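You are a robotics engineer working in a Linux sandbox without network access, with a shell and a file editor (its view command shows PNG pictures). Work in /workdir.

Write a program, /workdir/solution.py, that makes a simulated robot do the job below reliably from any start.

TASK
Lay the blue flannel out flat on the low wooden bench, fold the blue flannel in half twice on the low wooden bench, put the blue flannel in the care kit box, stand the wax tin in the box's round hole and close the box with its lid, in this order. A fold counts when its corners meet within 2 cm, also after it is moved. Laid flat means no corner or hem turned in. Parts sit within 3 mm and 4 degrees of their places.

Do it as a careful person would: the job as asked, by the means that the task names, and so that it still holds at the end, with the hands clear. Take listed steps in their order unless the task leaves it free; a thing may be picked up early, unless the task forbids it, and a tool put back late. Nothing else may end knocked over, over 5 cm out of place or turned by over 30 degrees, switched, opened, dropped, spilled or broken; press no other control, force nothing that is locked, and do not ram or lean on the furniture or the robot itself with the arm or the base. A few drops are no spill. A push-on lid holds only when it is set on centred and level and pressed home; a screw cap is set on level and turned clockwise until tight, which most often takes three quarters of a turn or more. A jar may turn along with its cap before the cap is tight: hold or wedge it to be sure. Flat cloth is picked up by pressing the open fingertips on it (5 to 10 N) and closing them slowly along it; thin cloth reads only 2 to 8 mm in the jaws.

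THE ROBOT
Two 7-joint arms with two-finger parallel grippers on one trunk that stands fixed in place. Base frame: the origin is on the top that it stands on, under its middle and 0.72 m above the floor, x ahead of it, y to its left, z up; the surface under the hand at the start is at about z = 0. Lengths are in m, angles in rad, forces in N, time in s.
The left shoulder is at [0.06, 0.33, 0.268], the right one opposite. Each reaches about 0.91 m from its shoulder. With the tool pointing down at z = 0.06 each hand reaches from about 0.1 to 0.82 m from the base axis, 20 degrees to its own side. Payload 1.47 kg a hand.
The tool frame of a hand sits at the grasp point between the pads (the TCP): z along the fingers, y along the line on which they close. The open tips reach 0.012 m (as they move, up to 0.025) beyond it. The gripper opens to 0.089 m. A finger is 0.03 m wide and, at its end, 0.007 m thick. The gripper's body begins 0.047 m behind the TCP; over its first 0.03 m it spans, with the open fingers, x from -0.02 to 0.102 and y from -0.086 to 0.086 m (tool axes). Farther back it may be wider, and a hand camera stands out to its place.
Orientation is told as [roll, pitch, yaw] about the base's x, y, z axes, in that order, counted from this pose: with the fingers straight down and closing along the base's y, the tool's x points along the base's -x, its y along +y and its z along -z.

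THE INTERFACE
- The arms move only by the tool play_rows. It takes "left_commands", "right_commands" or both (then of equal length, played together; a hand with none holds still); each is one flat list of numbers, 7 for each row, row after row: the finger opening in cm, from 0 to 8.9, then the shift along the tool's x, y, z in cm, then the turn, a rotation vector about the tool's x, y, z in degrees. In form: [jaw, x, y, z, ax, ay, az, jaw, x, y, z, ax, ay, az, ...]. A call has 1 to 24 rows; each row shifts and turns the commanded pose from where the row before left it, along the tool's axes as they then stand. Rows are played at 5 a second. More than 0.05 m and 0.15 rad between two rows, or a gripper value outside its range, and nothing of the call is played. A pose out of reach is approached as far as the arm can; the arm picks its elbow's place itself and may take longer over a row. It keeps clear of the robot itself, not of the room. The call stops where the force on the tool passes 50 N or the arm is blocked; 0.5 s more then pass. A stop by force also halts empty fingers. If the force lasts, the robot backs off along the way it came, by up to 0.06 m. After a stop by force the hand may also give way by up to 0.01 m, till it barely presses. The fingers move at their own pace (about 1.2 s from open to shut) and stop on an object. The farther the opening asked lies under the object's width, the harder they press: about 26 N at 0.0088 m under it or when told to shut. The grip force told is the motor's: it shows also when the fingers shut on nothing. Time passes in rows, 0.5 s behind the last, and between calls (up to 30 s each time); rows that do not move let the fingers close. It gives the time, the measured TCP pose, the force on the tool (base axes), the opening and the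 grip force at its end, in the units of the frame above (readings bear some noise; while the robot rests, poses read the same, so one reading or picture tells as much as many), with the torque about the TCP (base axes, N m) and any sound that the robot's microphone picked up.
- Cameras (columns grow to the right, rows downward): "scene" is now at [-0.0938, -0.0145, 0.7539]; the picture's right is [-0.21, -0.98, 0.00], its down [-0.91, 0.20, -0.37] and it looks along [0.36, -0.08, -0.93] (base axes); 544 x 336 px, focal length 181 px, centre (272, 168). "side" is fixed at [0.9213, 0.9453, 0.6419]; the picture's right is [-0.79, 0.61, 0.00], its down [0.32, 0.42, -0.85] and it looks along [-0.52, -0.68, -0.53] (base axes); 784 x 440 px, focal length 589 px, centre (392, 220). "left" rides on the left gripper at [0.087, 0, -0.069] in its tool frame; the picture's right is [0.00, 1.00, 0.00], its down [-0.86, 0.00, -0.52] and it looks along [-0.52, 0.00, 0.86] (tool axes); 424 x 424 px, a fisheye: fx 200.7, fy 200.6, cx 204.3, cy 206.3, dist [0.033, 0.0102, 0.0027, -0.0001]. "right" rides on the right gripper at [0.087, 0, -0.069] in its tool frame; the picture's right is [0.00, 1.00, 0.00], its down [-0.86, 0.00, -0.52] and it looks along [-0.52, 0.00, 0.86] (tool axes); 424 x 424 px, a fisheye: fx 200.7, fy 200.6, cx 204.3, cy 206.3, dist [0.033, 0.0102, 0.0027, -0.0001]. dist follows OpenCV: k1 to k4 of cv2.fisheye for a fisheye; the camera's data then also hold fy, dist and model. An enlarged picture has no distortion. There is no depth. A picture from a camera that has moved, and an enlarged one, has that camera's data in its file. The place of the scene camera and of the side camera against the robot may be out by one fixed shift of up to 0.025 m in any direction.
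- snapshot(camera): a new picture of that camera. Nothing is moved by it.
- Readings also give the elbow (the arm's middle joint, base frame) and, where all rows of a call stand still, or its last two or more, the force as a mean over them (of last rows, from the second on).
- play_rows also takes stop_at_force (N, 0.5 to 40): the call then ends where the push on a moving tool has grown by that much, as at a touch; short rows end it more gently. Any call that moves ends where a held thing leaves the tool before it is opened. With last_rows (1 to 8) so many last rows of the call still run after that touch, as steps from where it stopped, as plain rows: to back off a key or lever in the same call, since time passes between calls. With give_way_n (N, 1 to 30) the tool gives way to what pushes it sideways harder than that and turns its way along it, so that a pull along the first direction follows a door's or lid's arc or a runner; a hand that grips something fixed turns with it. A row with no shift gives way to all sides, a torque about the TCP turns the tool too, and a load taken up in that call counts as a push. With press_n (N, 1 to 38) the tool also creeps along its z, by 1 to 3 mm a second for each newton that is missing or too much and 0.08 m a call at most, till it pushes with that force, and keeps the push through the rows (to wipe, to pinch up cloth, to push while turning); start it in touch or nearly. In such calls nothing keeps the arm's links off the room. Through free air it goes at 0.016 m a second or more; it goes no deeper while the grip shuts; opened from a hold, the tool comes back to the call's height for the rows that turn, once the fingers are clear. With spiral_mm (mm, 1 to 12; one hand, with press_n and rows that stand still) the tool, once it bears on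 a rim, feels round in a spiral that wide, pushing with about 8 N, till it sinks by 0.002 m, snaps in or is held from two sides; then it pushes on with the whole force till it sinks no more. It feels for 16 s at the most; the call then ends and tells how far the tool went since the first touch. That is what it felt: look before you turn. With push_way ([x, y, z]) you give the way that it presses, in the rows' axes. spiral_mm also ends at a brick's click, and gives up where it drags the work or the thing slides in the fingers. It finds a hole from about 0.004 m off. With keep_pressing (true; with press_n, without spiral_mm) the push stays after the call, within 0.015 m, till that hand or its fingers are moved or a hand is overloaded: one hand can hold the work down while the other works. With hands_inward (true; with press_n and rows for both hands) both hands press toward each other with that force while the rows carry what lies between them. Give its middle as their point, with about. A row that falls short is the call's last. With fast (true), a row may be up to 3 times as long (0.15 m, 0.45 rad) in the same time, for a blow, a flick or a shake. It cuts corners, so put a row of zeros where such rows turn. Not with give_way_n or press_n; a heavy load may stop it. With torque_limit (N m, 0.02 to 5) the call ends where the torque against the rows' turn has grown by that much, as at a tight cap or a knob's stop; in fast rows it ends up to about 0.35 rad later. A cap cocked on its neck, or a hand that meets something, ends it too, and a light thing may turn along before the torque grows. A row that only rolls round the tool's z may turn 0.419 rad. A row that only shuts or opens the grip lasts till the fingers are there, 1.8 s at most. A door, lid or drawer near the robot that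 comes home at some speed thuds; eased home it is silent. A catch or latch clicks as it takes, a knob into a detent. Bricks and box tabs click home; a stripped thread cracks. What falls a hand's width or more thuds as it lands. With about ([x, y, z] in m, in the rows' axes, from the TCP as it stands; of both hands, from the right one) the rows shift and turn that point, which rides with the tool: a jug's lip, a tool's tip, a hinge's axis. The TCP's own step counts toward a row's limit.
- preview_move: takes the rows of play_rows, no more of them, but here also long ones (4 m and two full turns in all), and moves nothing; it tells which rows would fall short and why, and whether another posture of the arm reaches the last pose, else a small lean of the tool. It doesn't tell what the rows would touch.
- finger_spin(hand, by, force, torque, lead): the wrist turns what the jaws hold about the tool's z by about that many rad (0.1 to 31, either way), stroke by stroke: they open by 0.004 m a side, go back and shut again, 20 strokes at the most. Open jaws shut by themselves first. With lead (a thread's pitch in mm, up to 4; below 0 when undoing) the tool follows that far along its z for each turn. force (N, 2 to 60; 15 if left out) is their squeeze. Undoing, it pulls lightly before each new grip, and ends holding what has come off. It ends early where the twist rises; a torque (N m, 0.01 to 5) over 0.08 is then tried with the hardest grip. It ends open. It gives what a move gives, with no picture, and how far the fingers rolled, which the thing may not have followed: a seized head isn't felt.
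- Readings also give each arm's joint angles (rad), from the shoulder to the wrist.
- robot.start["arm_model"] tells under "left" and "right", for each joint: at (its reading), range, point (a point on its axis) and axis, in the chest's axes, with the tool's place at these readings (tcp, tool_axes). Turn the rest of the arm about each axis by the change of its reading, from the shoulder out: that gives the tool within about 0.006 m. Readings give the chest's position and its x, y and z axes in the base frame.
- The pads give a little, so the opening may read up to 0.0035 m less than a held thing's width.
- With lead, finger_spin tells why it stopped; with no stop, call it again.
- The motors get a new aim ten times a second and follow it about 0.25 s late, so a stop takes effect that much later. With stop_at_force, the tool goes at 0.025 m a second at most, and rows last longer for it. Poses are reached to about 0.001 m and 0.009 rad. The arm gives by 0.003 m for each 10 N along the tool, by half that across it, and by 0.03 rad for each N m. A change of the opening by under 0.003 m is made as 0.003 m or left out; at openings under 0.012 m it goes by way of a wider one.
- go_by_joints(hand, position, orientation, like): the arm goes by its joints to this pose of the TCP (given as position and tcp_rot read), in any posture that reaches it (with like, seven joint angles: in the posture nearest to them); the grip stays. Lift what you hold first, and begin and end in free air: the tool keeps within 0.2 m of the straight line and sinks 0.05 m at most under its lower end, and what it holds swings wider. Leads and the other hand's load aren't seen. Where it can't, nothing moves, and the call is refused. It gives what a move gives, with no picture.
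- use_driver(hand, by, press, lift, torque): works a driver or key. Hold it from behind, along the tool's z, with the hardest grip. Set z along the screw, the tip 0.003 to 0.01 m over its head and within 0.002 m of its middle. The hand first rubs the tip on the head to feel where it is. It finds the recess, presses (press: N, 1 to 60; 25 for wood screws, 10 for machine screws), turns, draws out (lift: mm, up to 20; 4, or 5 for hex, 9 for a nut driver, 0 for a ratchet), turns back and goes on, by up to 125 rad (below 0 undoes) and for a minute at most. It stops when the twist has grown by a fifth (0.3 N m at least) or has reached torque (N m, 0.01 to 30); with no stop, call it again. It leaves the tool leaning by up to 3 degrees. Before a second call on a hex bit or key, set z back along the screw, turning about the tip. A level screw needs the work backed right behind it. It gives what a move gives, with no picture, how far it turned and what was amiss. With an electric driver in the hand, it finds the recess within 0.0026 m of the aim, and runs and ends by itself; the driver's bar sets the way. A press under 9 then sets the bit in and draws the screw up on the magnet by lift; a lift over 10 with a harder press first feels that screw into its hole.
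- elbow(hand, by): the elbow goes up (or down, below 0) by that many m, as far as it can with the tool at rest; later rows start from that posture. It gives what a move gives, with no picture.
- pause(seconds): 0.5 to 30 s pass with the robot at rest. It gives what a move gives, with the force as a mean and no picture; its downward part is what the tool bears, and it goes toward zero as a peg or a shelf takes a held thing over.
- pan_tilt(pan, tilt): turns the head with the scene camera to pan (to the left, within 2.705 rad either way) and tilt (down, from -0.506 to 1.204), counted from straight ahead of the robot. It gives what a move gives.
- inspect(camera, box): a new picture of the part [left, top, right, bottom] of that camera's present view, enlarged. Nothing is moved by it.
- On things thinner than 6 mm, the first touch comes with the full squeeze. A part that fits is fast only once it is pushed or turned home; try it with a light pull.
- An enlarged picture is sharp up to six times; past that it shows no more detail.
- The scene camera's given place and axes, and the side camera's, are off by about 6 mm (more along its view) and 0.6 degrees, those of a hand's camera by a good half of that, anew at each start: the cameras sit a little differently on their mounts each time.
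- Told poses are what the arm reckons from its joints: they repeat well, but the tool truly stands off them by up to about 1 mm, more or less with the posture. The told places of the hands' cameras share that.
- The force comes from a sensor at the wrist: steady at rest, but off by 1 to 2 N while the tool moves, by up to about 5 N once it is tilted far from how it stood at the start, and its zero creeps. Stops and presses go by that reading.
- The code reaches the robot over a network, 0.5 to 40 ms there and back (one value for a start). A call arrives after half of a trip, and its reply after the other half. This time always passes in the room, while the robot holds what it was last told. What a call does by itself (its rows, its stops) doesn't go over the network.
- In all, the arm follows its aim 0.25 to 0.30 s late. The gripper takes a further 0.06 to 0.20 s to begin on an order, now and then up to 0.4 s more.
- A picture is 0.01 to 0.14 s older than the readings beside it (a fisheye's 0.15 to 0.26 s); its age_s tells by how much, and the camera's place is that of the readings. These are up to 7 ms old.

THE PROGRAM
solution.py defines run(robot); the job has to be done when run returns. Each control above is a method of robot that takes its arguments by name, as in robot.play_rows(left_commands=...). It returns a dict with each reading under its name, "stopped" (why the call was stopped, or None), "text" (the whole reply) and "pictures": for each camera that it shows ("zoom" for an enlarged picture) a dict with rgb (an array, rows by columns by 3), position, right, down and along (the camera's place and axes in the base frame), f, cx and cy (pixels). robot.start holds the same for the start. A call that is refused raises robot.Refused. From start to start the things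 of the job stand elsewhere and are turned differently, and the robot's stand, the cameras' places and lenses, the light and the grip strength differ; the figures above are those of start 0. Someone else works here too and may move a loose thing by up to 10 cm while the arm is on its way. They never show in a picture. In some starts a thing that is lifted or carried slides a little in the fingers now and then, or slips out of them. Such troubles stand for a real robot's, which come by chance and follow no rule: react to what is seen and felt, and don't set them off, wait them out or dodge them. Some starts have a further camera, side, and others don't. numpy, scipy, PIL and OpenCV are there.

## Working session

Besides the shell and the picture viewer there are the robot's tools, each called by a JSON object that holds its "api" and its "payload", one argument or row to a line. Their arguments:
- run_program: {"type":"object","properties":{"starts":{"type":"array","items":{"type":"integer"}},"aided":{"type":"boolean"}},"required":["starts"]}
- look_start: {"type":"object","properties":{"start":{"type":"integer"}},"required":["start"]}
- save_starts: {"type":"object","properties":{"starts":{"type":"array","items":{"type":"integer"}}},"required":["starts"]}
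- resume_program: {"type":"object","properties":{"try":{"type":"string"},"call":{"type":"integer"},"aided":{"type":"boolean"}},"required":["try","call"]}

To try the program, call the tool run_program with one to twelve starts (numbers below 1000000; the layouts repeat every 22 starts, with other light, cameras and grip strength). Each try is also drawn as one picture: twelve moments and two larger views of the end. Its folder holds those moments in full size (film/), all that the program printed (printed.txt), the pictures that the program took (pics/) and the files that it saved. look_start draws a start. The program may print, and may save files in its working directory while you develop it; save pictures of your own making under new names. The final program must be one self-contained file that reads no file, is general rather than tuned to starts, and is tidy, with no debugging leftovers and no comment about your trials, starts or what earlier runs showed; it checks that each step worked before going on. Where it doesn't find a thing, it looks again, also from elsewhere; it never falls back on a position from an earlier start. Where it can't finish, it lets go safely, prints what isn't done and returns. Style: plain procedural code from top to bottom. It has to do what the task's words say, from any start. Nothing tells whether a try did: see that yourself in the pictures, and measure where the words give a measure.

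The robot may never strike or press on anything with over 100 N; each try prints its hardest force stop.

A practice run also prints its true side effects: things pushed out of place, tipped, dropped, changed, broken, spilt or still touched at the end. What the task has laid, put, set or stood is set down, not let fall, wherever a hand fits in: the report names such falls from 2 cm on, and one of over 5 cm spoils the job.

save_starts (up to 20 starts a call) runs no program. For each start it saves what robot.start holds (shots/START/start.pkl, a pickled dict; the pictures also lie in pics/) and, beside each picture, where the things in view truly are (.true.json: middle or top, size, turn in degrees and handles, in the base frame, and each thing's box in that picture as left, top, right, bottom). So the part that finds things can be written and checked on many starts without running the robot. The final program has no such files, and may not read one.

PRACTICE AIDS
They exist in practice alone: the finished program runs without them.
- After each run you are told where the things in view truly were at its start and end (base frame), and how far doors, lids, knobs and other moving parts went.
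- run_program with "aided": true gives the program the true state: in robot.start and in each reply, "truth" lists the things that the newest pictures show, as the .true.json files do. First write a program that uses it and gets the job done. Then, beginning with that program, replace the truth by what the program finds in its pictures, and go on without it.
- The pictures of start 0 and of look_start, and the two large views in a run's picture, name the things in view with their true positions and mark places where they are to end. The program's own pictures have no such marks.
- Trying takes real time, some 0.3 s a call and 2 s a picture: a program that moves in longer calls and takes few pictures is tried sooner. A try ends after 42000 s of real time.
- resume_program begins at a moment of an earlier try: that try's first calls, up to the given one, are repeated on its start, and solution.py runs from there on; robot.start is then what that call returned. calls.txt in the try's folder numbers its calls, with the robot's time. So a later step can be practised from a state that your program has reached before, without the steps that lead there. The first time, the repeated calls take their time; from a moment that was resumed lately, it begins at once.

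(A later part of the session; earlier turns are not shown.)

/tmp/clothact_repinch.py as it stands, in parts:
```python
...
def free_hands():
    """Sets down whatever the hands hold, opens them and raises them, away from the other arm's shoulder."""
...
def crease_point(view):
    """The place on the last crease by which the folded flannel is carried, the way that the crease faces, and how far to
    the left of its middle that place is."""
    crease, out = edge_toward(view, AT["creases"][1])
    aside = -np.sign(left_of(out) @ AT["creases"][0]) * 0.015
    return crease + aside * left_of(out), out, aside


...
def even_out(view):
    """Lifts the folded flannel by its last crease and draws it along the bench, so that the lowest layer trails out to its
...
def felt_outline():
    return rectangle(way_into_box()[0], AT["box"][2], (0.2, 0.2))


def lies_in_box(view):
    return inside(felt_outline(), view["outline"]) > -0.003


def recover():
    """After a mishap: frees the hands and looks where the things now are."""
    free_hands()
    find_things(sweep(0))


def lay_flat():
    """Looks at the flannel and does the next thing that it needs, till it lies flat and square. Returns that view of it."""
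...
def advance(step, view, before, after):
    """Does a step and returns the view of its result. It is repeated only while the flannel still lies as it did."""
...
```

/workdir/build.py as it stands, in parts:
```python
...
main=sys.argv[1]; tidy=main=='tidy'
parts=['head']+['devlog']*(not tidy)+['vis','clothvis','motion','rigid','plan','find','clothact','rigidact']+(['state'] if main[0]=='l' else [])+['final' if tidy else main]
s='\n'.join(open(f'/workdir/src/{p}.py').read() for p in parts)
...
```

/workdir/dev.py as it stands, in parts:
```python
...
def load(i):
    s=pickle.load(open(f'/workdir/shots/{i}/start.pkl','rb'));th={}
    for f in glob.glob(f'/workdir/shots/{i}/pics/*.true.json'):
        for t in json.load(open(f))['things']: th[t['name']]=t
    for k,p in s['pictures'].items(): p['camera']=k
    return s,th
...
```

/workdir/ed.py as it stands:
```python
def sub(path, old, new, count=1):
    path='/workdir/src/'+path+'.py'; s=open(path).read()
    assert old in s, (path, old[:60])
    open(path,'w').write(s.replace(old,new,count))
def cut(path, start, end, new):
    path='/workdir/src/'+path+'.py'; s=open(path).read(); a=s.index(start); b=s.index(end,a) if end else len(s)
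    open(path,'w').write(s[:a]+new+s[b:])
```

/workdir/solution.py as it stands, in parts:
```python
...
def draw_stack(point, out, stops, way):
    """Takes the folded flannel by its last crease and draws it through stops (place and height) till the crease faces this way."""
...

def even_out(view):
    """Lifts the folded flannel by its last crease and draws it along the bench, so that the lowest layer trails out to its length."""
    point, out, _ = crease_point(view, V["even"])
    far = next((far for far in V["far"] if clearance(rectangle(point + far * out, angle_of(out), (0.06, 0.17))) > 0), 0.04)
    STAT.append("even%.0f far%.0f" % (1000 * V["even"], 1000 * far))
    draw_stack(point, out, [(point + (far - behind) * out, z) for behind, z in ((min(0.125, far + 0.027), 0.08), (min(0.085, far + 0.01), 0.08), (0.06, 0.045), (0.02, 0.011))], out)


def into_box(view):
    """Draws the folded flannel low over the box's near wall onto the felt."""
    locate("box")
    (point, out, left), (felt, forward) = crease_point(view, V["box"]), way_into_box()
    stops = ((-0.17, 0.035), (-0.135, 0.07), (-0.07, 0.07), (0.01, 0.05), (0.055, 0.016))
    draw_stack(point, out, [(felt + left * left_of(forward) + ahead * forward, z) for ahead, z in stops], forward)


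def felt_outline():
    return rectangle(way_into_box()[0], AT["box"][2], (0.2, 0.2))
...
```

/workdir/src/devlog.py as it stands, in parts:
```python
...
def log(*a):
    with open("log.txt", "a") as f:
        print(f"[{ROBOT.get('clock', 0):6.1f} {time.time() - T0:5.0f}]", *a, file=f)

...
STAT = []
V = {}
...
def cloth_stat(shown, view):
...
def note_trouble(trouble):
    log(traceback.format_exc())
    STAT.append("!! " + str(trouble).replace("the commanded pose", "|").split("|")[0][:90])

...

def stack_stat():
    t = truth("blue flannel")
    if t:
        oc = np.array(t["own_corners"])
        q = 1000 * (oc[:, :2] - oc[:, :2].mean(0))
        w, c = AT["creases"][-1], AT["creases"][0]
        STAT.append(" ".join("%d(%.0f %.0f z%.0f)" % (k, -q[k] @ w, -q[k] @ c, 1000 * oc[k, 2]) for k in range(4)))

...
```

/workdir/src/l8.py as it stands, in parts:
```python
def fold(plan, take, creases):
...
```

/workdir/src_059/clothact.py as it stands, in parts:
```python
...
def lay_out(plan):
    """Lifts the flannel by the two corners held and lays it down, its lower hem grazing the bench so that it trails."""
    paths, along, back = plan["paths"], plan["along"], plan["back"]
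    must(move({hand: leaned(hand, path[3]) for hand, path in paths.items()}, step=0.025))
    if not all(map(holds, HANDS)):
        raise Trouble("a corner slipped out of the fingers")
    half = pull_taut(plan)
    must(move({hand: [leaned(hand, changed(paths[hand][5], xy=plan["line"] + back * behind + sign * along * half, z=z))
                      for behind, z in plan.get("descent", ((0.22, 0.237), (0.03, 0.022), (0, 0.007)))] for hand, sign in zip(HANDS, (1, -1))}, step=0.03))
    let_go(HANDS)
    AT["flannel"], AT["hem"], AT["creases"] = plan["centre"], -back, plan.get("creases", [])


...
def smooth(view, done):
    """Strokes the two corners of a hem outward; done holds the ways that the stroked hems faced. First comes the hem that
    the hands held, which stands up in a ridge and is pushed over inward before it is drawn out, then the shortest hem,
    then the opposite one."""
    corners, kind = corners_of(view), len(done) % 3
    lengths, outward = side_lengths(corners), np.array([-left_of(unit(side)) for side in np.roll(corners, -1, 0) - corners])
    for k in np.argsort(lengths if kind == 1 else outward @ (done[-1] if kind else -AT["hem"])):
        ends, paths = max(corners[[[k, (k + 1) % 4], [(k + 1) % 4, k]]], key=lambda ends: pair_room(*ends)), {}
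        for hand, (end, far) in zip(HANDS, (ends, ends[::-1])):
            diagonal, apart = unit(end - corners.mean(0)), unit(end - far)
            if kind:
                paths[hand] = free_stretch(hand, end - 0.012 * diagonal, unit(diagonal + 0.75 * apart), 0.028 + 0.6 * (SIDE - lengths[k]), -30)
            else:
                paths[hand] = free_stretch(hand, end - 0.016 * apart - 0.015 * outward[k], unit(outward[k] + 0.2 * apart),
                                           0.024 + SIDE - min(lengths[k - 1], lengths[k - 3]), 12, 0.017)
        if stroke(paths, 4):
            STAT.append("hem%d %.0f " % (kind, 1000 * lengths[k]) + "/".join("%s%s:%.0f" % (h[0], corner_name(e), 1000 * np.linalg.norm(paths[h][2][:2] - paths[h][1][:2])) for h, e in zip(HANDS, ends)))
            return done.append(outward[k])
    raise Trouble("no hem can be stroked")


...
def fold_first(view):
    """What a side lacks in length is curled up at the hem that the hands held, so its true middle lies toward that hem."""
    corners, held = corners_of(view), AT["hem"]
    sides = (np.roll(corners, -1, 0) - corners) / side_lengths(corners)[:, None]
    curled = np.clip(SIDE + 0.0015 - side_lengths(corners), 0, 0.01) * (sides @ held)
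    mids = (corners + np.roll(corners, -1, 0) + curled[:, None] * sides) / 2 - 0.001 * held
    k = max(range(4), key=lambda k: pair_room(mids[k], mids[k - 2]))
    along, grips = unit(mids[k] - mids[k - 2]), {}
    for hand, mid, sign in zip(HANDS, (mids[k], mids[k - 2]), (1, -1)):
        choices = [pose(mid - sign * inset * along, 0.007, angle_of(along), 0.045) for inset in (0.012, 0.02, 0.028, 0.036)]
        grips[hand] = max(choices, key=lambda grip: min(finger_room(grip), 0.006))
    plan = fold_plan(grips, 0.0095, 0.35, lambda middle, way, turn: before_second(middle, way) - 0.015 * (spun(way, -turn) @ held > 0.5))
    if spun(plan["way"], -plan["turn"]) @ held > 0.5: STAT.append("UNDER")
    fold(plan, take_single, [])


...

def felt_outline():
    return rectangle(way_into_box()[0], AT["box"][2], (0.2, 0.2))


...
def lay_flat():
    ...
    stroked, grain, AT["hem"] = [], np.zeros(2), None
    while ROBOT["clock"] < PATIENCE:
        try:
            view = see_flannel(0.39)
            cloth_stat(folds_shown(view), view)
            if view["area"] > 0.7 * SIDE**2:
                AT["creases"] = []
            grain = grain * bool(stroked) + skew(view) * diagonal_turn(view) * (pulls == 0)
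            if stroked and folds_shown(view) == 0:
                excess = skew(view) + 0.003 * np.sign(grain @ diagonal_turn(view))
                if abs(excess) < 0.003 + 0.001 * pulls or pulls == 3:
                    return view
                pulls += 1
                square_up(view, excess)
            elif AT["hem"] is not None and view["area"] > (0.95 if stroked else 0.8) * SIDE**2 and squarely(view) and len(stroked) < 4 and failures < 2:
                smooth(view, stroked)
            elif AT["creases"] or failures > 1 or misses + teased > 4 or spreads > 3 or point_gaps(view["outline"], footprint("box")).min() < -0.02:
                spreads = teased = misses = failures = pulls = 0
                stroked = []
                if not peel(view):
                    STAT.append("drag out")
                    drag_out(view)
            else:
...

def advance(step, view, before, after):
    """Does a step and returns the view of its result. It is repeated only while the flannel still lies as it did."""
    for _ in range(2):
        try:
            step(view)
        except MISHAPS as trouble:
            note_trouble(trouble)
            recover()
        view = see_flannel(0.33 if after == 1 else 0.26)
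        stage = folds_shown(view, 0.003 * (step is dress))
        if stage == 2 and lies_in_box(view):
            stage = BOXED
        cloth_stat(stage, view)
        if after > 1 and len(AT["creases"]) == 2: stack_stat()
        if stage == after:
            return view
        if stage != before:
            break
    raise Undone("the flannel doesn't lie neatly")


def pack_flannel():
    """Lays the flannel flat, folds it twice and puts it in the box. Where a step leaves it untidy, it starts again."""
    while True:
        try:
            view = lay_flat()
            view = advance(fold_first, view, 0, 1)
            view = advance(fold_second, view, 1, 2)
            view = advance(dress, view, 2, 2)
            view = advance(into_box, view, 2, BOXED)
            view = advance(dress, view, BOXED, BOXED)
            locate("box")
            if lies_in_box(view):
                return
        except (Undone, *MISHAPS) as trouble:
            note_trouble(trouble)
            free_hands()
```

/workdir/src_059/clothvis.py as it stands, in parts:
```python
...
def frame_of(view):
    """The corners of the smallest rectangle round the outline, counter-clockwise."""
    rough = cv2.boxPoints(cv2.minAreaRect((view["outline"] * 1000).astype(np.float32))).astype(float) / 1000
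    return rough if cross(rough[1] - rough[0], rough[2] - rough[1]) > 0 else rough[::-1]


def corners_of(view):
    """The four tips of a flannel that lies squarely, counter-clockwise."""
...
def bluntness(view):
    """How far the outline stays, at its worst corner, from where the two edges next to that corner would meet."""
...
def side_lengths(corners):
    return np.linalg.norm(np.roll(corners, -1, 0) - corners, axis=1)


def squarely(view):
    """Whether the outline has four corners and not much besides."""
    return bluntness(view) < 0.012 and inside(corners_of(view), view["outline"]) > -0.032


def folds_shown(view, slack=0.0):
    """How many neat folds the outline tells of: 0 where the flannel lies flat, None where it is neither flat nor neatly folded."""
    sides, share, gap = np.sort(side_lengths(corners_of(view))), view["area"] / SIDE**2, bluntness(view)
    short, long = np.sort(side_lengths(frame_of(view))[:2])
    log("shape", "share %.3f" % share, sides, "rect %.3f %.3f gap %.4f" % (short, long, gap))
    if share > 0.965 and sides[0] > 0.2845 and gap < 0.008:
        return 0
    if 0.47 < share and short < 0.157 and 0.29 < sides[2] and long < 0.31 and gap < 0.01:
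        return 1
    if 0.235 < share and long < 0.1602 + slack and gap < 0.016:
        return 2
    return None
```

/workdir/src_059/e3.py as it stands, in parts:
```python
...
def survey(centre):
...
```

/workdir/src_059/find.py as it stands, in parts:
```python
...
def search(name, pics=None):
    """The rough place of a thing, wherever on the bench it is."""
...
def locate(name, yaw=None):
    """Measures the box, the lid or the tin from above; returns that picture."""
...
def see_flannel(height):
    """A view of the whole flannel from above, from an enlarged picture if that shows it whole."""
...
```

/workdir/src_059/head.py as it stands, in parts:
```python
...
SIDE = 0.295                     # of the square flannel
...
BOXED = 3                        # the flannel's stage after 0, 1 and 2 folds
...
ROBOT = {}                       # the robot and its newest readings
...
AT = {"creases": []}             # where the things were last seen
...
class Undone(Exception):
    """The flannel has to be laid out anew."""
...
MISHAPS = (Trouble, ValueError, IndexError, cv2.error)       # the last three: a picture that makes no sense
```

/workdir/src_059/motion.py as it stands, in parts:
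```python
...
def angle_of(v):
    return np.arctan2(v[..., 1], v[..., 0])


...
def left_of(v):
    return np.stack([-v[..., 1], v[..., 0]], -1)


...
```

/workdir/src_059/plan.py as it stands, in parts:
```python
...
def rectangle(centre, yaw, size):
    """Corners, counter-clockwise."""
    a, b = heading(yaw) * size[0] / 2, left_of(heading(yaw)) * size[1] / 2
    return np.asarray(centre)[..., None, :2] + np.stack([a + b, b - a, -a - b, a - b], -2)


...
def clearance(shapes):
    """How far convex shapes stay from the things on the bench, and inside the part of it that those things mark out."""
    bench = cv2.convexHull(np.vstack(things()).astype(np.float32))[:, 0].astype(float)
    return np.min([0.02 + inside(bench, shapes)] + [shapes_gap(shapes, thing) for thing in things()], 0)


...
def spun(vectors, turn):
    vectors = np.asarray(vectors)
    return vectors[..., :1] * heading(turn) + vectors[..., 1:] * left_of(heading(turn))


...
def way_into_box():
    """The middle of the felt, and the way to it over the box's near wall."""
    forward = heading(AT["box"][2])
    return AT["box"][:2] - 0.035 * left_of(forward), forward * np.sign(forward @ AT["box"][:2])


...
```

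View /tmp/a.png

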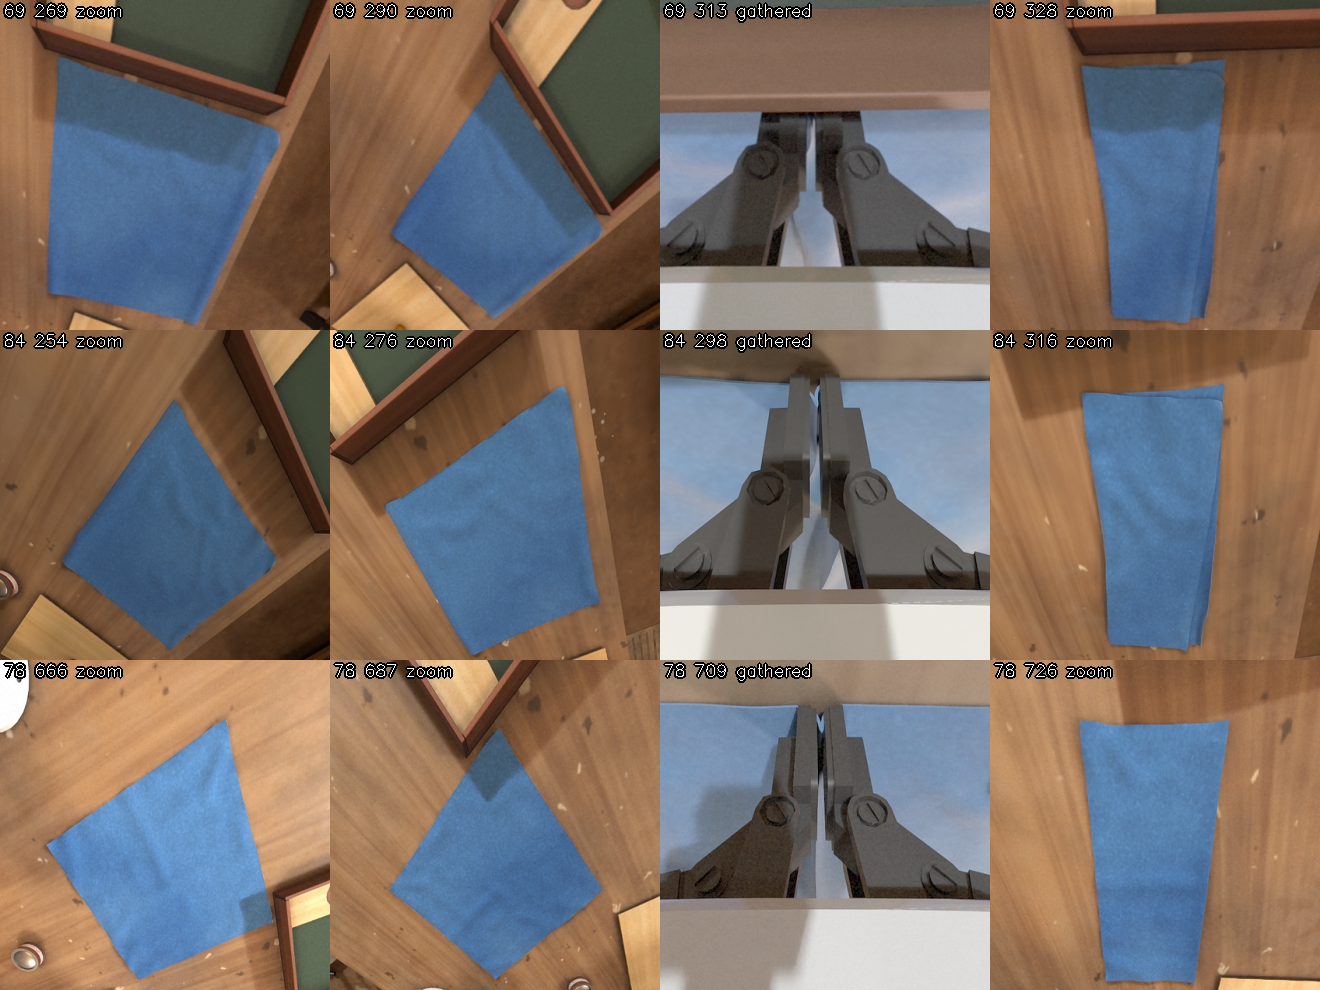

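```bash
cd /workdir && cat src/final.py src/head.py; grep -n "^def run" -A8 runs/056_start44/solution.py | cut -c1-330; sed -n 1,60p src/devlog.py
```

```text
# ---------------------------------------------------------------- the job

def persist(step):
    """Repeats a step till it finds its work done."""
    reason = "it doesn't sit in its place"
    for _ in range(10):
        try:
            if step():
                return
        except MISHAPS as trouble:
            note_trouble(trouble)
            reason = str(trouble)
            free_hands()
    raise GivenUp(reason)


def run(robot):
    ROBOT.update(robot.start, robot=robot)
    undone = ["folding the flannel and putting it in the box", "standing the tin in its hole", "closing the box"]
    try:
        persist(survey)
        STAT.append("@%.0f\n" % ROBOT["clock"])
        pack_flannel()
        STAT.append("@%.0f\n" % ROBOT["clock"])
        undone.pop(0)
        persist(place_tin)
        STAT.append("@%.0f\n" % ROBOT["clock"])
        undone.pop(0)
        persist(place_lid)
        STAT.append("@%.0f\n" % ROBOT["clock"])
        print("Done: the flannel and the tin are in the box and the lid is on.")
    except (GivenUp, *MISHAPS) as reason:
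        note_trouble(reason)
        print("Not done: %s (%s)." % (", ".join(undone), reason))
    try:
        free_hands()
        travel({})
    except Trouble as trouble:
        print("The hands could not be parked: %s." % trouble)
    log("STAT", *STAT)
from itertools import combinations, permutations, product

import cv2
import numpy as np
from scipy.ndimage import gaussian_filter1d, map_coordinates, maximum_filter1d
from scipy.optimize import least_squares
from scipy.spatial.transform import Rotation as Rot

HALF_PX = 0.5
HANDS = ("left", "right")
SHOULDER = {"left": np.array([0.06, 0.33]), "right": np.array([0.06, -0.33])}
FINGERS_DOWN = np.diag([-1.0, 1.0, -1.0])
TIP = 0.025                      # the shut fingertips lie this far beyond the TCP
OPEN = 0.089
SIDE = 0.295                     # of the square flannel
ABSENT = 9.0                     # the height, in a plan, of a hand that is not there yet
BOXED = 3                        # the flannel's stage after 0, 1 and 2 folds
PATIENCE = 1200                  # s; after this the flannel isn't laid out again

ROBOT = {}                       # the robot and its newest readings
JAW = {"left": OPEN, "right": OPEN}
AT = {"creases": []}             # where the things were last seen


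class Trouble(Exception):
    """A step that could not be finished."""


class Undone(Exception):
    """The flannel has to be laid out anew."""


class GivenUp(Exception):
    """A part of the job that can't be done."""


MISHAPS = (Trouble, ValueError, IndexError, cv2.error)       # the last three: a picture that makes no sense
2195:def run(robot):
2196-    ROBOT.update(robot.start, robot=robot)
2197-    k = int(round(1e4 * sum(robot.start["left_position"] + robot.start["right_position"])))
2198-    V.update({"limit": 290, "more": 55, "go on": 0, "tries": 10, "thick": 0.0015, "tease": 0.07, "lead": 12, "draw": 0.007, "along": 0.021,
2199-              "in": 0.010, "roll": 0.15, "low": 0.0125, "tip": 0.55, "spy": 1, "drag": (0, 0, 0.006)[k % 3]})
2200-    V.update({})
2201-    log(k, V); STAT.append("\n variant %d" % (k % 3))
2202-    failed = False
2203-    for part in (survey, pack_flannel, lambda: persist(place_tin, "tin"), lambda: failed or persist(place_lid, "lid")):

import pickle, time, traceback
np.set_printoptions(precision=4, suppress=True, linewidth=200)
EVENTS = []
TAG = [""]
SIDECAM = {}
T0 = time.time()

def log(*a):
    with open("log.txt", "a") as f:
        print(f"[{ROBOT.get('clock', 0):6.1f} {time.time() - T0:5.0f}]", *a, file=f)

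def note_picture(pic):
    EVENTS.append({"tag": TAG[0], "camera": pic["camera"], "position": pic["position"], "cx": pic["cx"], "clock": ROBOT["clock"], "truth": ROBOT.get("truth"),
                   "mount": {k: v.copy() for k, v in MOUNT.items()}, "pose": {h: measured(h) for h in HANDS}})
    pickle.dump(EVENTS, open("events.pkl", "wb"))

def truth(name):
    for e in [ROBOT] + EVENTS[::-1] + [ROBOT["robot"].start]:
        for t in e.get("truth") or []:
            if t["name"] == name:
                return t

def show(tag, *hands):
    for h in hands or HANDS:
        log(tag, h, measured(h), "F", ROBOT[h + "_wrist_force"], "w", ROBOT[h + "_grip_width"], ROBOT[h + "_grasp_force"], "q", ROBOT[h + "_joint angles"])

def spy(tag, point, size=0.2):
    start = SIDECAM or ROBOT["robot"].start["pictures"]
    if "side" not in start:
        return
    TAG[0] = tag
    pic = start["side"]
    u, v = project(pic, point)
    r = size * pic["f"] / np.linalg.norm(point - pic["position"])
    box = np.clip([u - r, v - r * 0.56, u + r, v + r * 0.56], 0, [784, 440, 784, 440])
    if box[2] - box[0] > 20 and box[3] - box[1] > 10:
        picture("side", box)
    t = truth("blue flannel")
    log(tag, "true", t["own_corners"], t["top_z"], t["lies_open"])

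STAT = []
V = {}

def check(name, place, share):
    t = truth({"box": "care kit box", "lid": "maple box lid", "tin": "red wax tin"}[name])
    if t:
        log("check", name, TAG[0], "share %.2f" % share, "err mm", ((place[:2] - t["centre"][:2]) * 1000).round(1), "deg", np.degrees(wrap(place[2] - np.radians(t["yaw"]), np.pi)).round(1) * (name != "tin"),
            "z", place[3].round(4), place[4:], "true", t["centre"], t["tilt"])

def cloth_stat(shown, view):
    t = truth("blue flannel")
    text = "\n %.0fs s%s a%.2f" % (ROBOT["clock"], shown, view["area"] / SIDE**2)
    if t:
        oc = np.array(t["own_corners"])
        d = np.sort(np.linalg.norm(oc[:, None] - oc[None], axis=-1)[np.triu_indices(4, 1)])
        log("seen", shown, "true", t["own_corners"], t["lies_open"], t["top_z"])
        d = (d * 1000).round().astype(int)
        if d[0] > 240: text += " D%.0f/%.0f" % (1000 * (np.linalg.norm(oc[0] - oc[2]) - np.linalg.norm(oc[1] - oc[3])), 1000 * skew(view) * (1 if corner_name(corners_of(view)[0]) in "02" else -1))
        text += " %s o%.2f z%.0f" % (d[-1:] if d[-1] < 120 else d[:2] if d[1] < 120 else d[:4], t["lies_open"], t["top_z"] * 1000)
```

```bash
cd /workdir && python3 - <<'E'
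import glob,re,ast,numpy as np
for d in sorted(glob.glob('runs/05[6-9]_*')+glob.glob('runs/06*')):
    shape=None
    for l in open(d+'/log.txt'):
        if '] shape' in l: shape=l.split('shape')[1].strip()
        m=re.search(r'seen (\w+) true (\[\[.*\]\]) ([\d.]+) ([\d.]+)',l)
        if m:
            oc=np.array(ast.literal_eval(m[2])); e=np.linalg.norm(oc[:,None]-oc[None],axis=-1).max()
            if e<.085 and shape: print(d[5:],l[1:7],'box  ' if oc[:,2].min()>.0045 else 'bench','err %2.0f'%(1000*e),'top %2.0f'%(1000*float(m[4])),re.sub(r'\[.*\]','',shape)); shape=None
E
```

```text
056_start45  265.5 bench err 19 top 28 share 0.281  rect 0.155 0.161 gap 0.0035
056_start48  264.5 bench err 43 top 18 share 0.297  rect 0.165 0.185 gap 0.0072
056_start52  269.5 bench err  9 top 17 share 0.270  rect 0.156 0.157 gap 0.0056
056_start52  283.0 bench err  8 top 17 share 0.269  rect 0.156 0.157 gap 0.0054
056_start52  308.2 box   err 24 top 29 share 0.259  rect 0.146 0.161 gap 0.0063
056_start53  254.3 bench err 17 top 23 share 0.278  rect 0.157 0.160 gap 0.0024
056_start53  268.7 bench err 17 top 23 share 0.277  rect 0.156 0.162 gap 0.0036
056_start55  276.9 bench err 16 top 18 share 0.270  rect 0.154 0.157 gap 0.0021
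056_start55  291.2 bench err 16 top 17 share 0.271  rect 0.154 0.157 gap 0.0033
056_start55  318.7 box   err 15 top 30 share 0.252  rect 0.148 0.153 gap 0.0034
056_start57  264.6 bench err 16 top 22 share 0.269  rect 0.156 0.158 gap 0.0081
056_start57  277.9 bench err 16 top 22 share 0.268  rect 0.157 0.157 gap 0.0069
056_start57  305.0 box   err 23 top 37 share 0.262  rect 0.148 0.162 gap 0.0058
056_start60  303.2 bench err 21 top 30 share 0.278  rect 0.153 0.165 gap 0.0076
056_start63  243.3 bench err 19 top 22 share 0.274  rect 0.158 0.159 gap 0.0060
056_start63  256.7 bench err 19 top 22 share 0.273  rect 0.157 0.158 gap 0.0046
056_start63  283.5 box   err 14 top 35 share 0.261  rect 0.149 0.159 gap 0.0052
057_start13  251.6 bench err 16 top 22 share 0.273  rect 0.153 0.163 gap 0.0018
057_start13  271.3 box   err 11 top 29 share 0.255  rect 0.150 0.153 gap 0.0044
058_start13  257.1 bench err 17 top 22 share 0.270  rect 0.156 0.158 gap 0.0064
058_start13  279.9 box   err  8 top 23 share 0.258  rect 0.152 0.152 gap 0.0047
059_start68  416.1 bench err 28 top 27 share 0.277  rect 0.159 0.160 gap 0.0034
059_start68  430.9 bench err 28 top 28 share 0.278  rect 0.159 0.164 gap 0.0038
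059_start68  433.2 bench err 28 top 28 share 0.270  rect 0.156 0.160 gap 0.0029
059_start68  543.4 bench err 28 top 28 share 0.254  rect 0.152 0.152 gap 0.0055
059_start69  697.1 bench err 29 top 21 share 0.266  rect 0.154 0.159 gap 0.0036
059_start69  710.4 bench err 32 top 19 share 0.269  rect 0.154 0.160 gap 0.0047
059_start69  739.8 box   err 16 top 21 share 0.264  rect 0.153 0.155 gap 0.0045
059_start69  753.0 box   err 16 top 24 share 0.273  rect 0.155 0.160 gap 0.0041
059_start71  261.1 bench err 29 top 28 share 0.283  rect 0.159 0.165 gap 0.0057
059_start71  263.2 bench err 29 top 28 share 0.275  rect 0.157 0.162 gap 0.0047
059_start71  630.6 bench err 13 top 21 share 0.269  rect 0.154 0.157 gap 0.0039
059_start71  643.5 bench err 14 top 20 share 0.269  rect 0.155 0.156 gap 0.0050
059_start71  669.8 box   err 14 top 24 share 0.258  rect 0.153 0.154 gap 0.0059
059_start71  682.4 box   err 10 top 24 share 0.260  rect 0.154 0.154 gap 0.0059
059_start72  363.6 bench err 22 top 28 share 0.279  rect 0.159 0.160 gap 0.0039
059_start72  378.6 bench err 22 top 27 share 0.275  rect 0.157 0.161 gap 0.0022
059_start72  407.3 box   err  6 top 26 share 0.261  rect 0.153 0.153 gap 0.0042
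059_start72  420.8 box   err 12 top 25 share 0.271  rect 0.155 0.159 gap 0.0081
059_start76  334.9 bench err 16 top 22 share 0.274  rect 0.157 0.161 gap 0.0051
059_start76  337.1 bench err 16 top 22 share 0.266  rect 0.155 0.157 gap 0.0059
059_start76  442.6 bench err 18 top 23 share 0.258  rect 0.153 0.154 gap 0.0072
059_start78  517.8 bench err 59 top 25 share 0.293  rect 0.165 0.181 gap 0.0130
059_start78  520.0 bench err 59 top 25 share 0.285  rect 0.163 0.180 gap 0.0097
059_start78  796.0 bench err 25 top 20 share 0.275  rect 0.156 0.160 gap 0.0022
059_start80  244.8 bench err 27 top 29 share 0.283  rect 0.161 0.162 gap 0.0072
059_start80  247.0 bench err 27 top 29 share 0.275  rect 0.158 0.159 gap 0.0069
059_start80  644.0 bench err 20 top 15 share 0.275  rect 0.154 0.160 gap 0.0017
059_start80  646.3 bench err 20 top 15 share 0.269  rect 0.151 0.158 gap 0.0019
059_start81  344.1 bench err 19 top 22 share 0.270  rect 0.156 0.157 gap 0.0045
059_start81  359.0 bench err 19 top 22 share 0.267  rect 0.155 0.159 gap 0.0037
059_start81  384.5 box   err 15 top 28 share 0.255  rect 0.150 0.151 gap 0.0025
059_start81  399.0 box   err 16 top 28 share 0.257  rect 0.151 0.152 gap 0.0039
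059_start83  573.3 bench err 77 top 27 share 0.276  rect 0.160 0.160 gap 0.0013
059_start83  589.6 bench err 78 top 27 share 0.275  rect 0.159 0.163 gap 0.0017
059_start83  615.9 box   err 14 top 20 share 0.254  rect 0.149 0.153 gap 0.0065
059_start83  631.2 box   err 14 top 21 share 0.256  rect 0.152 0.152 gap 0.0055
059_start86  264.8 bench err 18 top 20 share 0.269  rect 0.156 0.157 gap 0.0051
059_start86  278.2 bench err 18 top 19 share 0.268  rect 0.155 0.156 gap 0.0053
059_start86  303.4 box   err 11 top 24 share 0.256  rect 0.150 0.152 gap 0.0035
059_start86  316.7 box   err  9 top 22 share 0.257  rect 0.151 0.151 gap 0.0049
059_start87  238.7 bench err 17 top 16 share 0.274  rect 0.157 0.159 gap 0.0060
059_start87  253.4 bench err 17 top 16 share 0.274  rect 0.157 0.158 gap 0.0047
059_start87  281.9 box   err 16 top 26 share 0.255  rect 0.150 0.152 gap 0.0039
059_start87  295.2 box   err 14 top 25 share 0.256  rect 0.150 0.153 gap 0.0041
060_start13  249.2 bench err 19 top 21 share 0.275  rect 0.158 0.158 gap 0.0045
060_start13  274.8 bench err 12 top 19 share 0.271  rect 0.155 0.158 gap 0.0019
061_start13  247.6 bench err 19 top 22 share 0.277  rect 0.157 0.159 gap 0.0042
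061_start13  265.1 bench err 13 top 18 share 0.271  rect 0.155 0.158 gap 0.0021
062_start13  247.9 bench err 19 top 20 share 0.275  rect 0.158 0.158 gap 0.0051
062_start13  265.2 bench err 19 top 20 share 0.273  rect 0.157 0.161 gap 0.0061
062_start13  284.6 bench err 19 top 28 share 0.275  rect 0.156 0.166 gap 0.0067
062_start13  308.0 box   err 25 top 36 share 0.266  rect 0.151 0.163 gap 0.0078
063_start13  258.1 bench err 18 top 16 share 0.271  rect 0.153 0.158 gap 0.0019
```

```bash
cd /workdir && PYTHONPATH=. python3 - <<'E'
from ed import *
# stack handling
cut('clothact','def even_out(view):','def felt_outline():','''def even_out(view):
    """Lifts the folded flannel by its last crease and draws it along the bench, so that the lowest layer trails out to its length."""
    point, out, _ = crease_point(view, V["even"])
    far = next((far for far in (0.12, 0.1, 0.085) if clearance(rectangle(point + far * out, angle_of(out), (0.04, 0.17))) > 0), 0.07)
    STAT.append("even%.0f far%.0f" % (1000 * V["even"], 1000 * far))
    draw_stack(point, out, [(point + ahead * out, z) for ahead, z in ((-0.027, 0.08), (0, 0.075), (0.03, 0.04), (far - 0.02, 0.011))], out)


def into_box(view):
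    """Draws the folded flannel low over the box's near wall onto the felt."""
    locate("box")
    (point, out, left), (felt, forward) = crease_point(view, V["box"]), way_into_box()
    stops = ((-0.17, 0.035), (-0.135, 0.07), (-0.07, 0.07), (0.01, 0.05), (0.055, 0.016))
    draw_stack(point, out, [(felt + left * left_of(forward) + ahead * forward, z) for ahead, z in stops], forward)


''')
cut('clothact','def advance(step, view, before, after):',None,'''def advance(step, view, before, after):
    """Does a step and returns the view of its result. It is repeated only while the flannel still lies as it did."""
    for _ in range(2):
        try:
            step(view)
        except MISHAPS as trouble:
            note_trouble(trouble)
            recover()
        view = see_flannel(0.33 if after == 1 else 0.26)
        stage = folds_shown(view)
        if stage == 2 and lies_in_box(view):
            stage = BOXED
        cloth_stat(stage, view)
        if after > 1 and len(AT["creases"]) == 2: stack_stat(view)
        if stage == after:
            return view
        if stage != before:
            break
    raise Undone("the flannel doesn't lie neatly")


def pack_flannel():
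    """Lays the flannel flat, folds it twice and puts it in the box. Where a step leaves it untidy, it starts again."""
    while True:
        try:
            view = lay_flat()
            view = advance(fold_first, view, 0, 1)
            view = advance(fold_second, view, 1, 2)
            view = advance(even_out, view, 2, 2)
            view = advance(into_box, view, 2, BOXED)
            locate("box")
            if lies_in_box(view):
                return
        except (Undone, *MISHAPS) as trouble:
            note_trouble(trouble)
            free_hands()
''')
sub('clothvis','''    if share > 0.965 and sides[0] > 0.2845 and gap < 0.008:''','''    if share > 0.965 and sides[0] > 0.2845 and gap < 0.008 + slack:''')
sub('clothvis','long < 0.1602 + slack and','long < 0.17 and')
sub('clothvis','return bluntness(view) < 0.012 and','return bluntness(view) < 0.016 and')
sub('clothact','if stroked and folds_shown(view) == 0:','if stroked and folds_shown(view, 0.001 * len(stroked)) == 0:')
sub('clothact','''elif AT["hem"] is not None and view["area"] > (0.95 if stroked else 0.8) * SIDE**2 and squarely(view) and len(stroked) < 4 and failures < 2:''',
 '''elif AT["hem"] is not None and view["area"] > (0.8, 0.95, 0.968, 0.968, np.inf)[len(stroked)] * SIDE**2 and squarely(view) and failures < 2:''')
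sub('clothact','corners, kind = corners_of(view), len(done) % 3','corners, kind = corners_of(view), (0, 1, 2, 1)[len(done)]')
sub('clothact','''    AT["flannel"], AT["hem"], AT["creases"] = plan["centre"], -back, plan.get("creases", [])''','''    AT.update({"flannel": plan["centre"], "hem": -back, "creases": plan.get("creases", []), "times laid": AT["times laid"] + 1})''')
sub('head','AT = {"creases": []}             # where the things were last seen','AT = {"creases": [], "times laid": 0}       # where the things were last seen, and how the flannel lies')
sub('clothact','''    """What a side lacks in length is curled up at the hem that the hands held, so its true middle lies toward that hem."""''',
'''    """What a side lacks in length is curled up at the hem that the hands held, if they held only one, so its true middle lies
    toward that hem. The upper half is made a little narrow at the far end, where the second fold splays it."""''')
sub('clothact','0, 0.01) * (sides @ held)','0, 0.008) * (sides @ held) * (AT["times laid"] == 1)')
sub('clothact','''    fold(plan, take_single, [])''','''    plan["paths"]["left"][0, :2] -= 0.003 * spun(plan["way"], -plan["turn"])
    fold(plan, take_single, [])''')
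sub('devlog','def stack_stat():\n','def stack_stat(view=None):\n    if view: STAT.append("L%.0f" % (1000 * side_lengths(frame_of(view)).max()))\n')
E
cat > src/e10.py <<'E'

def run(robot):
    ROBOT.update(robot.start, robot=robot)
    k = int(round(1e4 * sum(robot.start["left_position"] + robot.start["right_position"]))) % 2
    V.update({"steps": 1, "jam": 0.02, "even": (0.015, -0.02)[k], "box": (-0.02, 0.015)[k]})
    try:
        survey()
        view = lay_flat()
        view = advance(fold_first, view, 0, 1)
        view = advance(fold_second, view, 1, 2)
        view = advance(even_out, view, 2, 2)
        view = advance(into_box, view, 2, BOXED)
    except (GivenUp, Undone, *MISHAPS) as reason:
        note_trouble(reason)
    log("STAT", *STAT)
E
python3 - <<'E'
import pickle
for i in range(0,26):
    s=pickle.load(open(f'/workdir/shots/{i}/start.pkl','rb'))
    print(i,int(round(1e4*sum(s["left_position"]+s["right_position"])))%2,end='; ')
E
python3 build.py e10 330; cat mock.py | head -70; grep -n "def note_call" -A12 src/devlog.py; grep -n "def note_trouble" -A8 src/devlog.py
```

```text
0 0; 1 1; 2 1; 3 1; 4 1; 5 1; 6 1; 7 0; 8 0; 9 1; 10 0; 11 0; 12 1; 13 1; 14 0; 15 1; 16 0; 17 1; 18 1; 19 1; 20 0; 21 1; 22 0; 23 0; 24 0; 25 0; """Kinematic stand-in for the robot with a crude renderer: lets all code paths run and checks row limits."""
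import sys,pickle,numpy as np,glob,json,os,cv2
from scipy.spatial.transform import Rotation as Rot
R0=np.diag([-1.,1,-1])
rng=np.random.default_rng(0)
TEX=1+0.12*cv2.GaussianBlur(rng.normal(size=(1600,1600)),(0,0),2)*5
def H(a): return np.array([np.cos(a),np.sin(a)])
def rect(c,yaw,a,b): u,v=H(yaw)*a/2,H(yaw+np.pi/2)*b/2; return np.array([u+v,v-u,-u-v,u-v])+c[:2]
class Mock:
    class Refused(Exception): pass
    def __init__(s,i):
        s.start=pickle.load(open(f'/workdir/shots/{i}/start.pkl','rb')); th={}
        for f in glob.glob(f'/workdir/shots/{i}/pics/*.true.json'):
            for t in json.load(open(f))['things']: th[t['name']]=t
        s.r={k:v for k,v in s.start.items() if k!='pictures'}
        s.box=np.r_[np.array(th['care kit box inside']['top'][:2])+[-.0248,.0248],np.pi/4,0]
        s.lid=np.r_[th['maple box lid']['centre'][:2],np.radians(th['maple box lid']['yaw']),0]; s.tin=np.r_[th['red wax tin']['centre'][:2],0,0]
        oc=np.array(th['blue flannel']['own_corners'])[:,:2]; d=oc[2]-oc[3]; n=np.array([d[1],-d[0]])/np.linalg.norm(d)*0.13
        s.cloth=np.array([oc[3]+n,oc[2]+n,oc[2],oc[3]]); s.own=None; s.held=None; s.cam=s.start['pictures']['left']; s.tell(); s.start['truth']=s.r['truth']; s.start['pictures']={}
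    def tell(s):
        oc=np.c_[s.cloth if s.own is None else s.own,[0]*4]
        s.r['truth']=[dict(name='blue flannel',own_corners=oc.tolist(),centre=[*s.cloth.mean(0),0],top_z=.01,lies_open=.99)]+[dict(name=n,centre=[*p[:2],p[3]],yaw=np.degrees(p[2]),tilt=0) for n,p in(('care kit box',s.box),('maple box lid',s.lid),('red wax tin',s.tin))]
    def pose(s,h): return np.array(s.r[h+'_position']),Rot.from_euler('xyz',s.r[h+'_tcp_rot']).as_matrix()@R0
    def play_rows(s,fast=False,**k):
        s.r['stopped']=None
        for h in('left','right'):
            if h+'_commands' not in k: continue
            rows=np.array(k[h+'_commands']).reshape(-1,7); assert len(rows)<=24
            p,R=s.pose(h); q=list(s.r[h+'_joint angles']); sh=np.array([.06,.33 if h=='left' else -.33]); q[2]=0
            for r in rows:
                m=3 if fast else 1
                assert np.linalg.norm(r[1:4])<=5*m and np.radians(np.linalg.norm(r[4:]))<=.15*m and 0<=r[0]<=8.9,r
                a0=np.arctan2(*(p[:2]-sh)[::-1]); dp=R@r[1:4]/100; p=p+dp;R=R@Rot.from_rotvec(r[4:],degrees=True).as_matrix()
                q[6]+=(-np.radians(r[6])-(np.arctan2(*(p[:2]-sh)[::-1])-a0))*(1 if h=='left' else -1)
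                w=p-0.0*R[:,2]-0.3*R[:,2]; d=np.linalg.norm([np.linalg.norm(w[:2]-sh)-0.076,w[2]-0.321])
                if d>0.655 or abs(q[6])>3.05: print('  !! out of range',h,p.round(3),round(d,3),round(q[6],2))
                if h=='left':
                    if s.held is not None: s.held+=[dp[0],dp[1],-np.radians(r[6]),dp[2]]
                    if r[0]>0.1: s.held=None
                    elif s.held is None:
                        for t in(s.tin,s.lid):
                            if np.linalg.norm(t[:2]-p[:2])<.01 and p[2]<t[3]+.05: s.held=t
            if k.get('stop_at_force') in (3,4) and h=='left':
                dz=(0.053 if s.held is s.lid else 0.018 if s.held is s.tin else 0.048 if s.lid[3]>0.02 else 0.037)+0.025-p[2]; p=p+[0,0,dz]
                if s.held is not None: s.held[3]+=dz
            if k.get('press_n') and p[2]<0.04: p[2]=0.0263
            s.r[h+'_position']=list(p);s.r[h+'_tcp_rot']=list(Rot.from_matrix(R@R0).as_euler('xyz'));s.r[h+'_joint angles']=q
            s.r[h+'_grip_width']=max(rows[-1,0]/100,.004 if (k.get('press_n') or 9)>6 else .0025) if s.held is None or h=='right' else (.051 if s.held is s.tin else .02);s.r[h+'_grasp_force']=25
        s.r['clock']+=len(rows)*.2+.5
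        return dict(s.r,pictures={})
    def go_by_joints(s,hand,position,orientation,like):
        p0,R0_=s.pose(hand); s.r['stopped']=None; s.r[hand+'_joint angles']=list(like); s.r[hand+'_position']=list(position); s.r[hand+'_tcp_rot']=list(orientation); s.r['clock']+=1.5
        p,R=s.pose(hand); sh=np.array([.06,.33 if hand=='left' else -.33]); w=p-0.3*R[:,2]; d=np.linalg.norm([np.linalg.norm(w[:2]-sh)-0.076,w[2]-0.321])
        if d>0.655 or abs(like[6])>3.05: print('  !! joints out of range',hand,p.round(3),round(d,3),round(like[6],2))
        if hand=='left' and s.held is not None: s.held+=[*(p-p0)[:2],np.arctan2(R[1,0],R[0,0])-np.arctan2(R0_[1,0],R0_[0,0]),(p-p0)[2]]
        return dict(s.r,pictures={})
    def pause(s,seconds): return dict(s.r,pictures={})
    def camera(s,h):
        p,R=s.pose(h); al=np.array([-.52,0,.854]); return dict(s.cam,position=p+R@[.087,0,-.069],right=R[:,1],along=R@al,down=R@np.cross(al,[0,1,0]))
    def render(s,c):
        eye,d=s.g['rays'](c,np.stack(np.meshgrid(np.arange(424.),np.arange(424.)),-1),np.zeros(6)); d[...,2]=np.minimum(d[...,2],-1e-3)
        at=lambda z:(eye+d*((z-eye[2])/d[...,2:]))[...,:2]
        def loc(p,z): q=at(z+p[3])-p[:2]; return q@H(p[2]),q@H(p[2]+np.pi/2)
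        ij=((at(0)+.5)*1000).astype(int)%1600; im=TEX[ij[...,0],ij[...,1]][...,None]*np.array([160,120,90.])
        u,v=loc(s.box,.005); ins=(abs(u)<.106)&(abs(v)<.141); im[ins]=(65,80,65); im[ins&(v>.065)]=(130,75,55)
        u,v=loc(s.box,.015); im[(abs(u)<.106)&(abs(v-.103)<.038)&(np.hypot(u,v-.1)>.027)]=(225,185,115)
        q=at(.002); e=np.roll(s.cloth,-1,0)-s.cloth; cr=np.array([e[k,0]*(q[...,1]-s.cloth[k,1])-e[k,1]*(q[...,0]-s.cloth[k,0]) for k in range(4)])
        im[(cr>0).all(0)|(cr<0).all(0)]=(70,120,190)
        for z in np.linspace(0.005,.044,12):
            u,v=loc(s.box,z); o=np.maximum(abs(u)-.106,abs(v)-.141); im[(o<0)&(o>-.006)]=(130,75,55)
85:def note_call(name):
86-    if name not in ("snapshot", "inspect"):
87-        with open("moves.txt", "a") as f:
88-            print("%.1f" % ROBOT["clock"], name, *[x for h in HANDS for x in (h[0], measured(h)[:4].round(3), np.round(ROBOT[h + "_joint angles"], 2), ROBOT[h + "_grip_width"], ROBOT[h + "_grasp_force"])], file=f)
89-
90-def note_gather(grips, hem_hand=None):
91-    TAG[0] = "gathered"
92-    for hand in HANDS:
93-        show("gathered", hand); log("torque", ROBOT[hand + "_torque"])
94-    picture(hem_hand or "left", (130, 200, 290, 360))
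95-    t = truth("blue flannel")
96-    if t:
97-        a, b = grips["left"][:2], grips["right"][:2]
81:def note_trouble(trouble):
82-    log(traceback.format_exc())
83-    STAT.append("!! " + str(trouble).replace("the commanded pose", "|").split("|")[0][:90])
84-
85-def note_call(name):
86-    if name not in ("snapshot", "inspect"):
87-        with open("moves.txt", "a") as f:
88-            print("%.1f" % ROBOT["clock"], name, *[x for h in HANDS for x in (h[0], measured(h)[:4].round(3), np.round(ROBOT[h + "_joint angles"], 2), ROBOT[h + "_grip_width"], ROBOT[h + "_grasp_force"])], file=f)
89-
```

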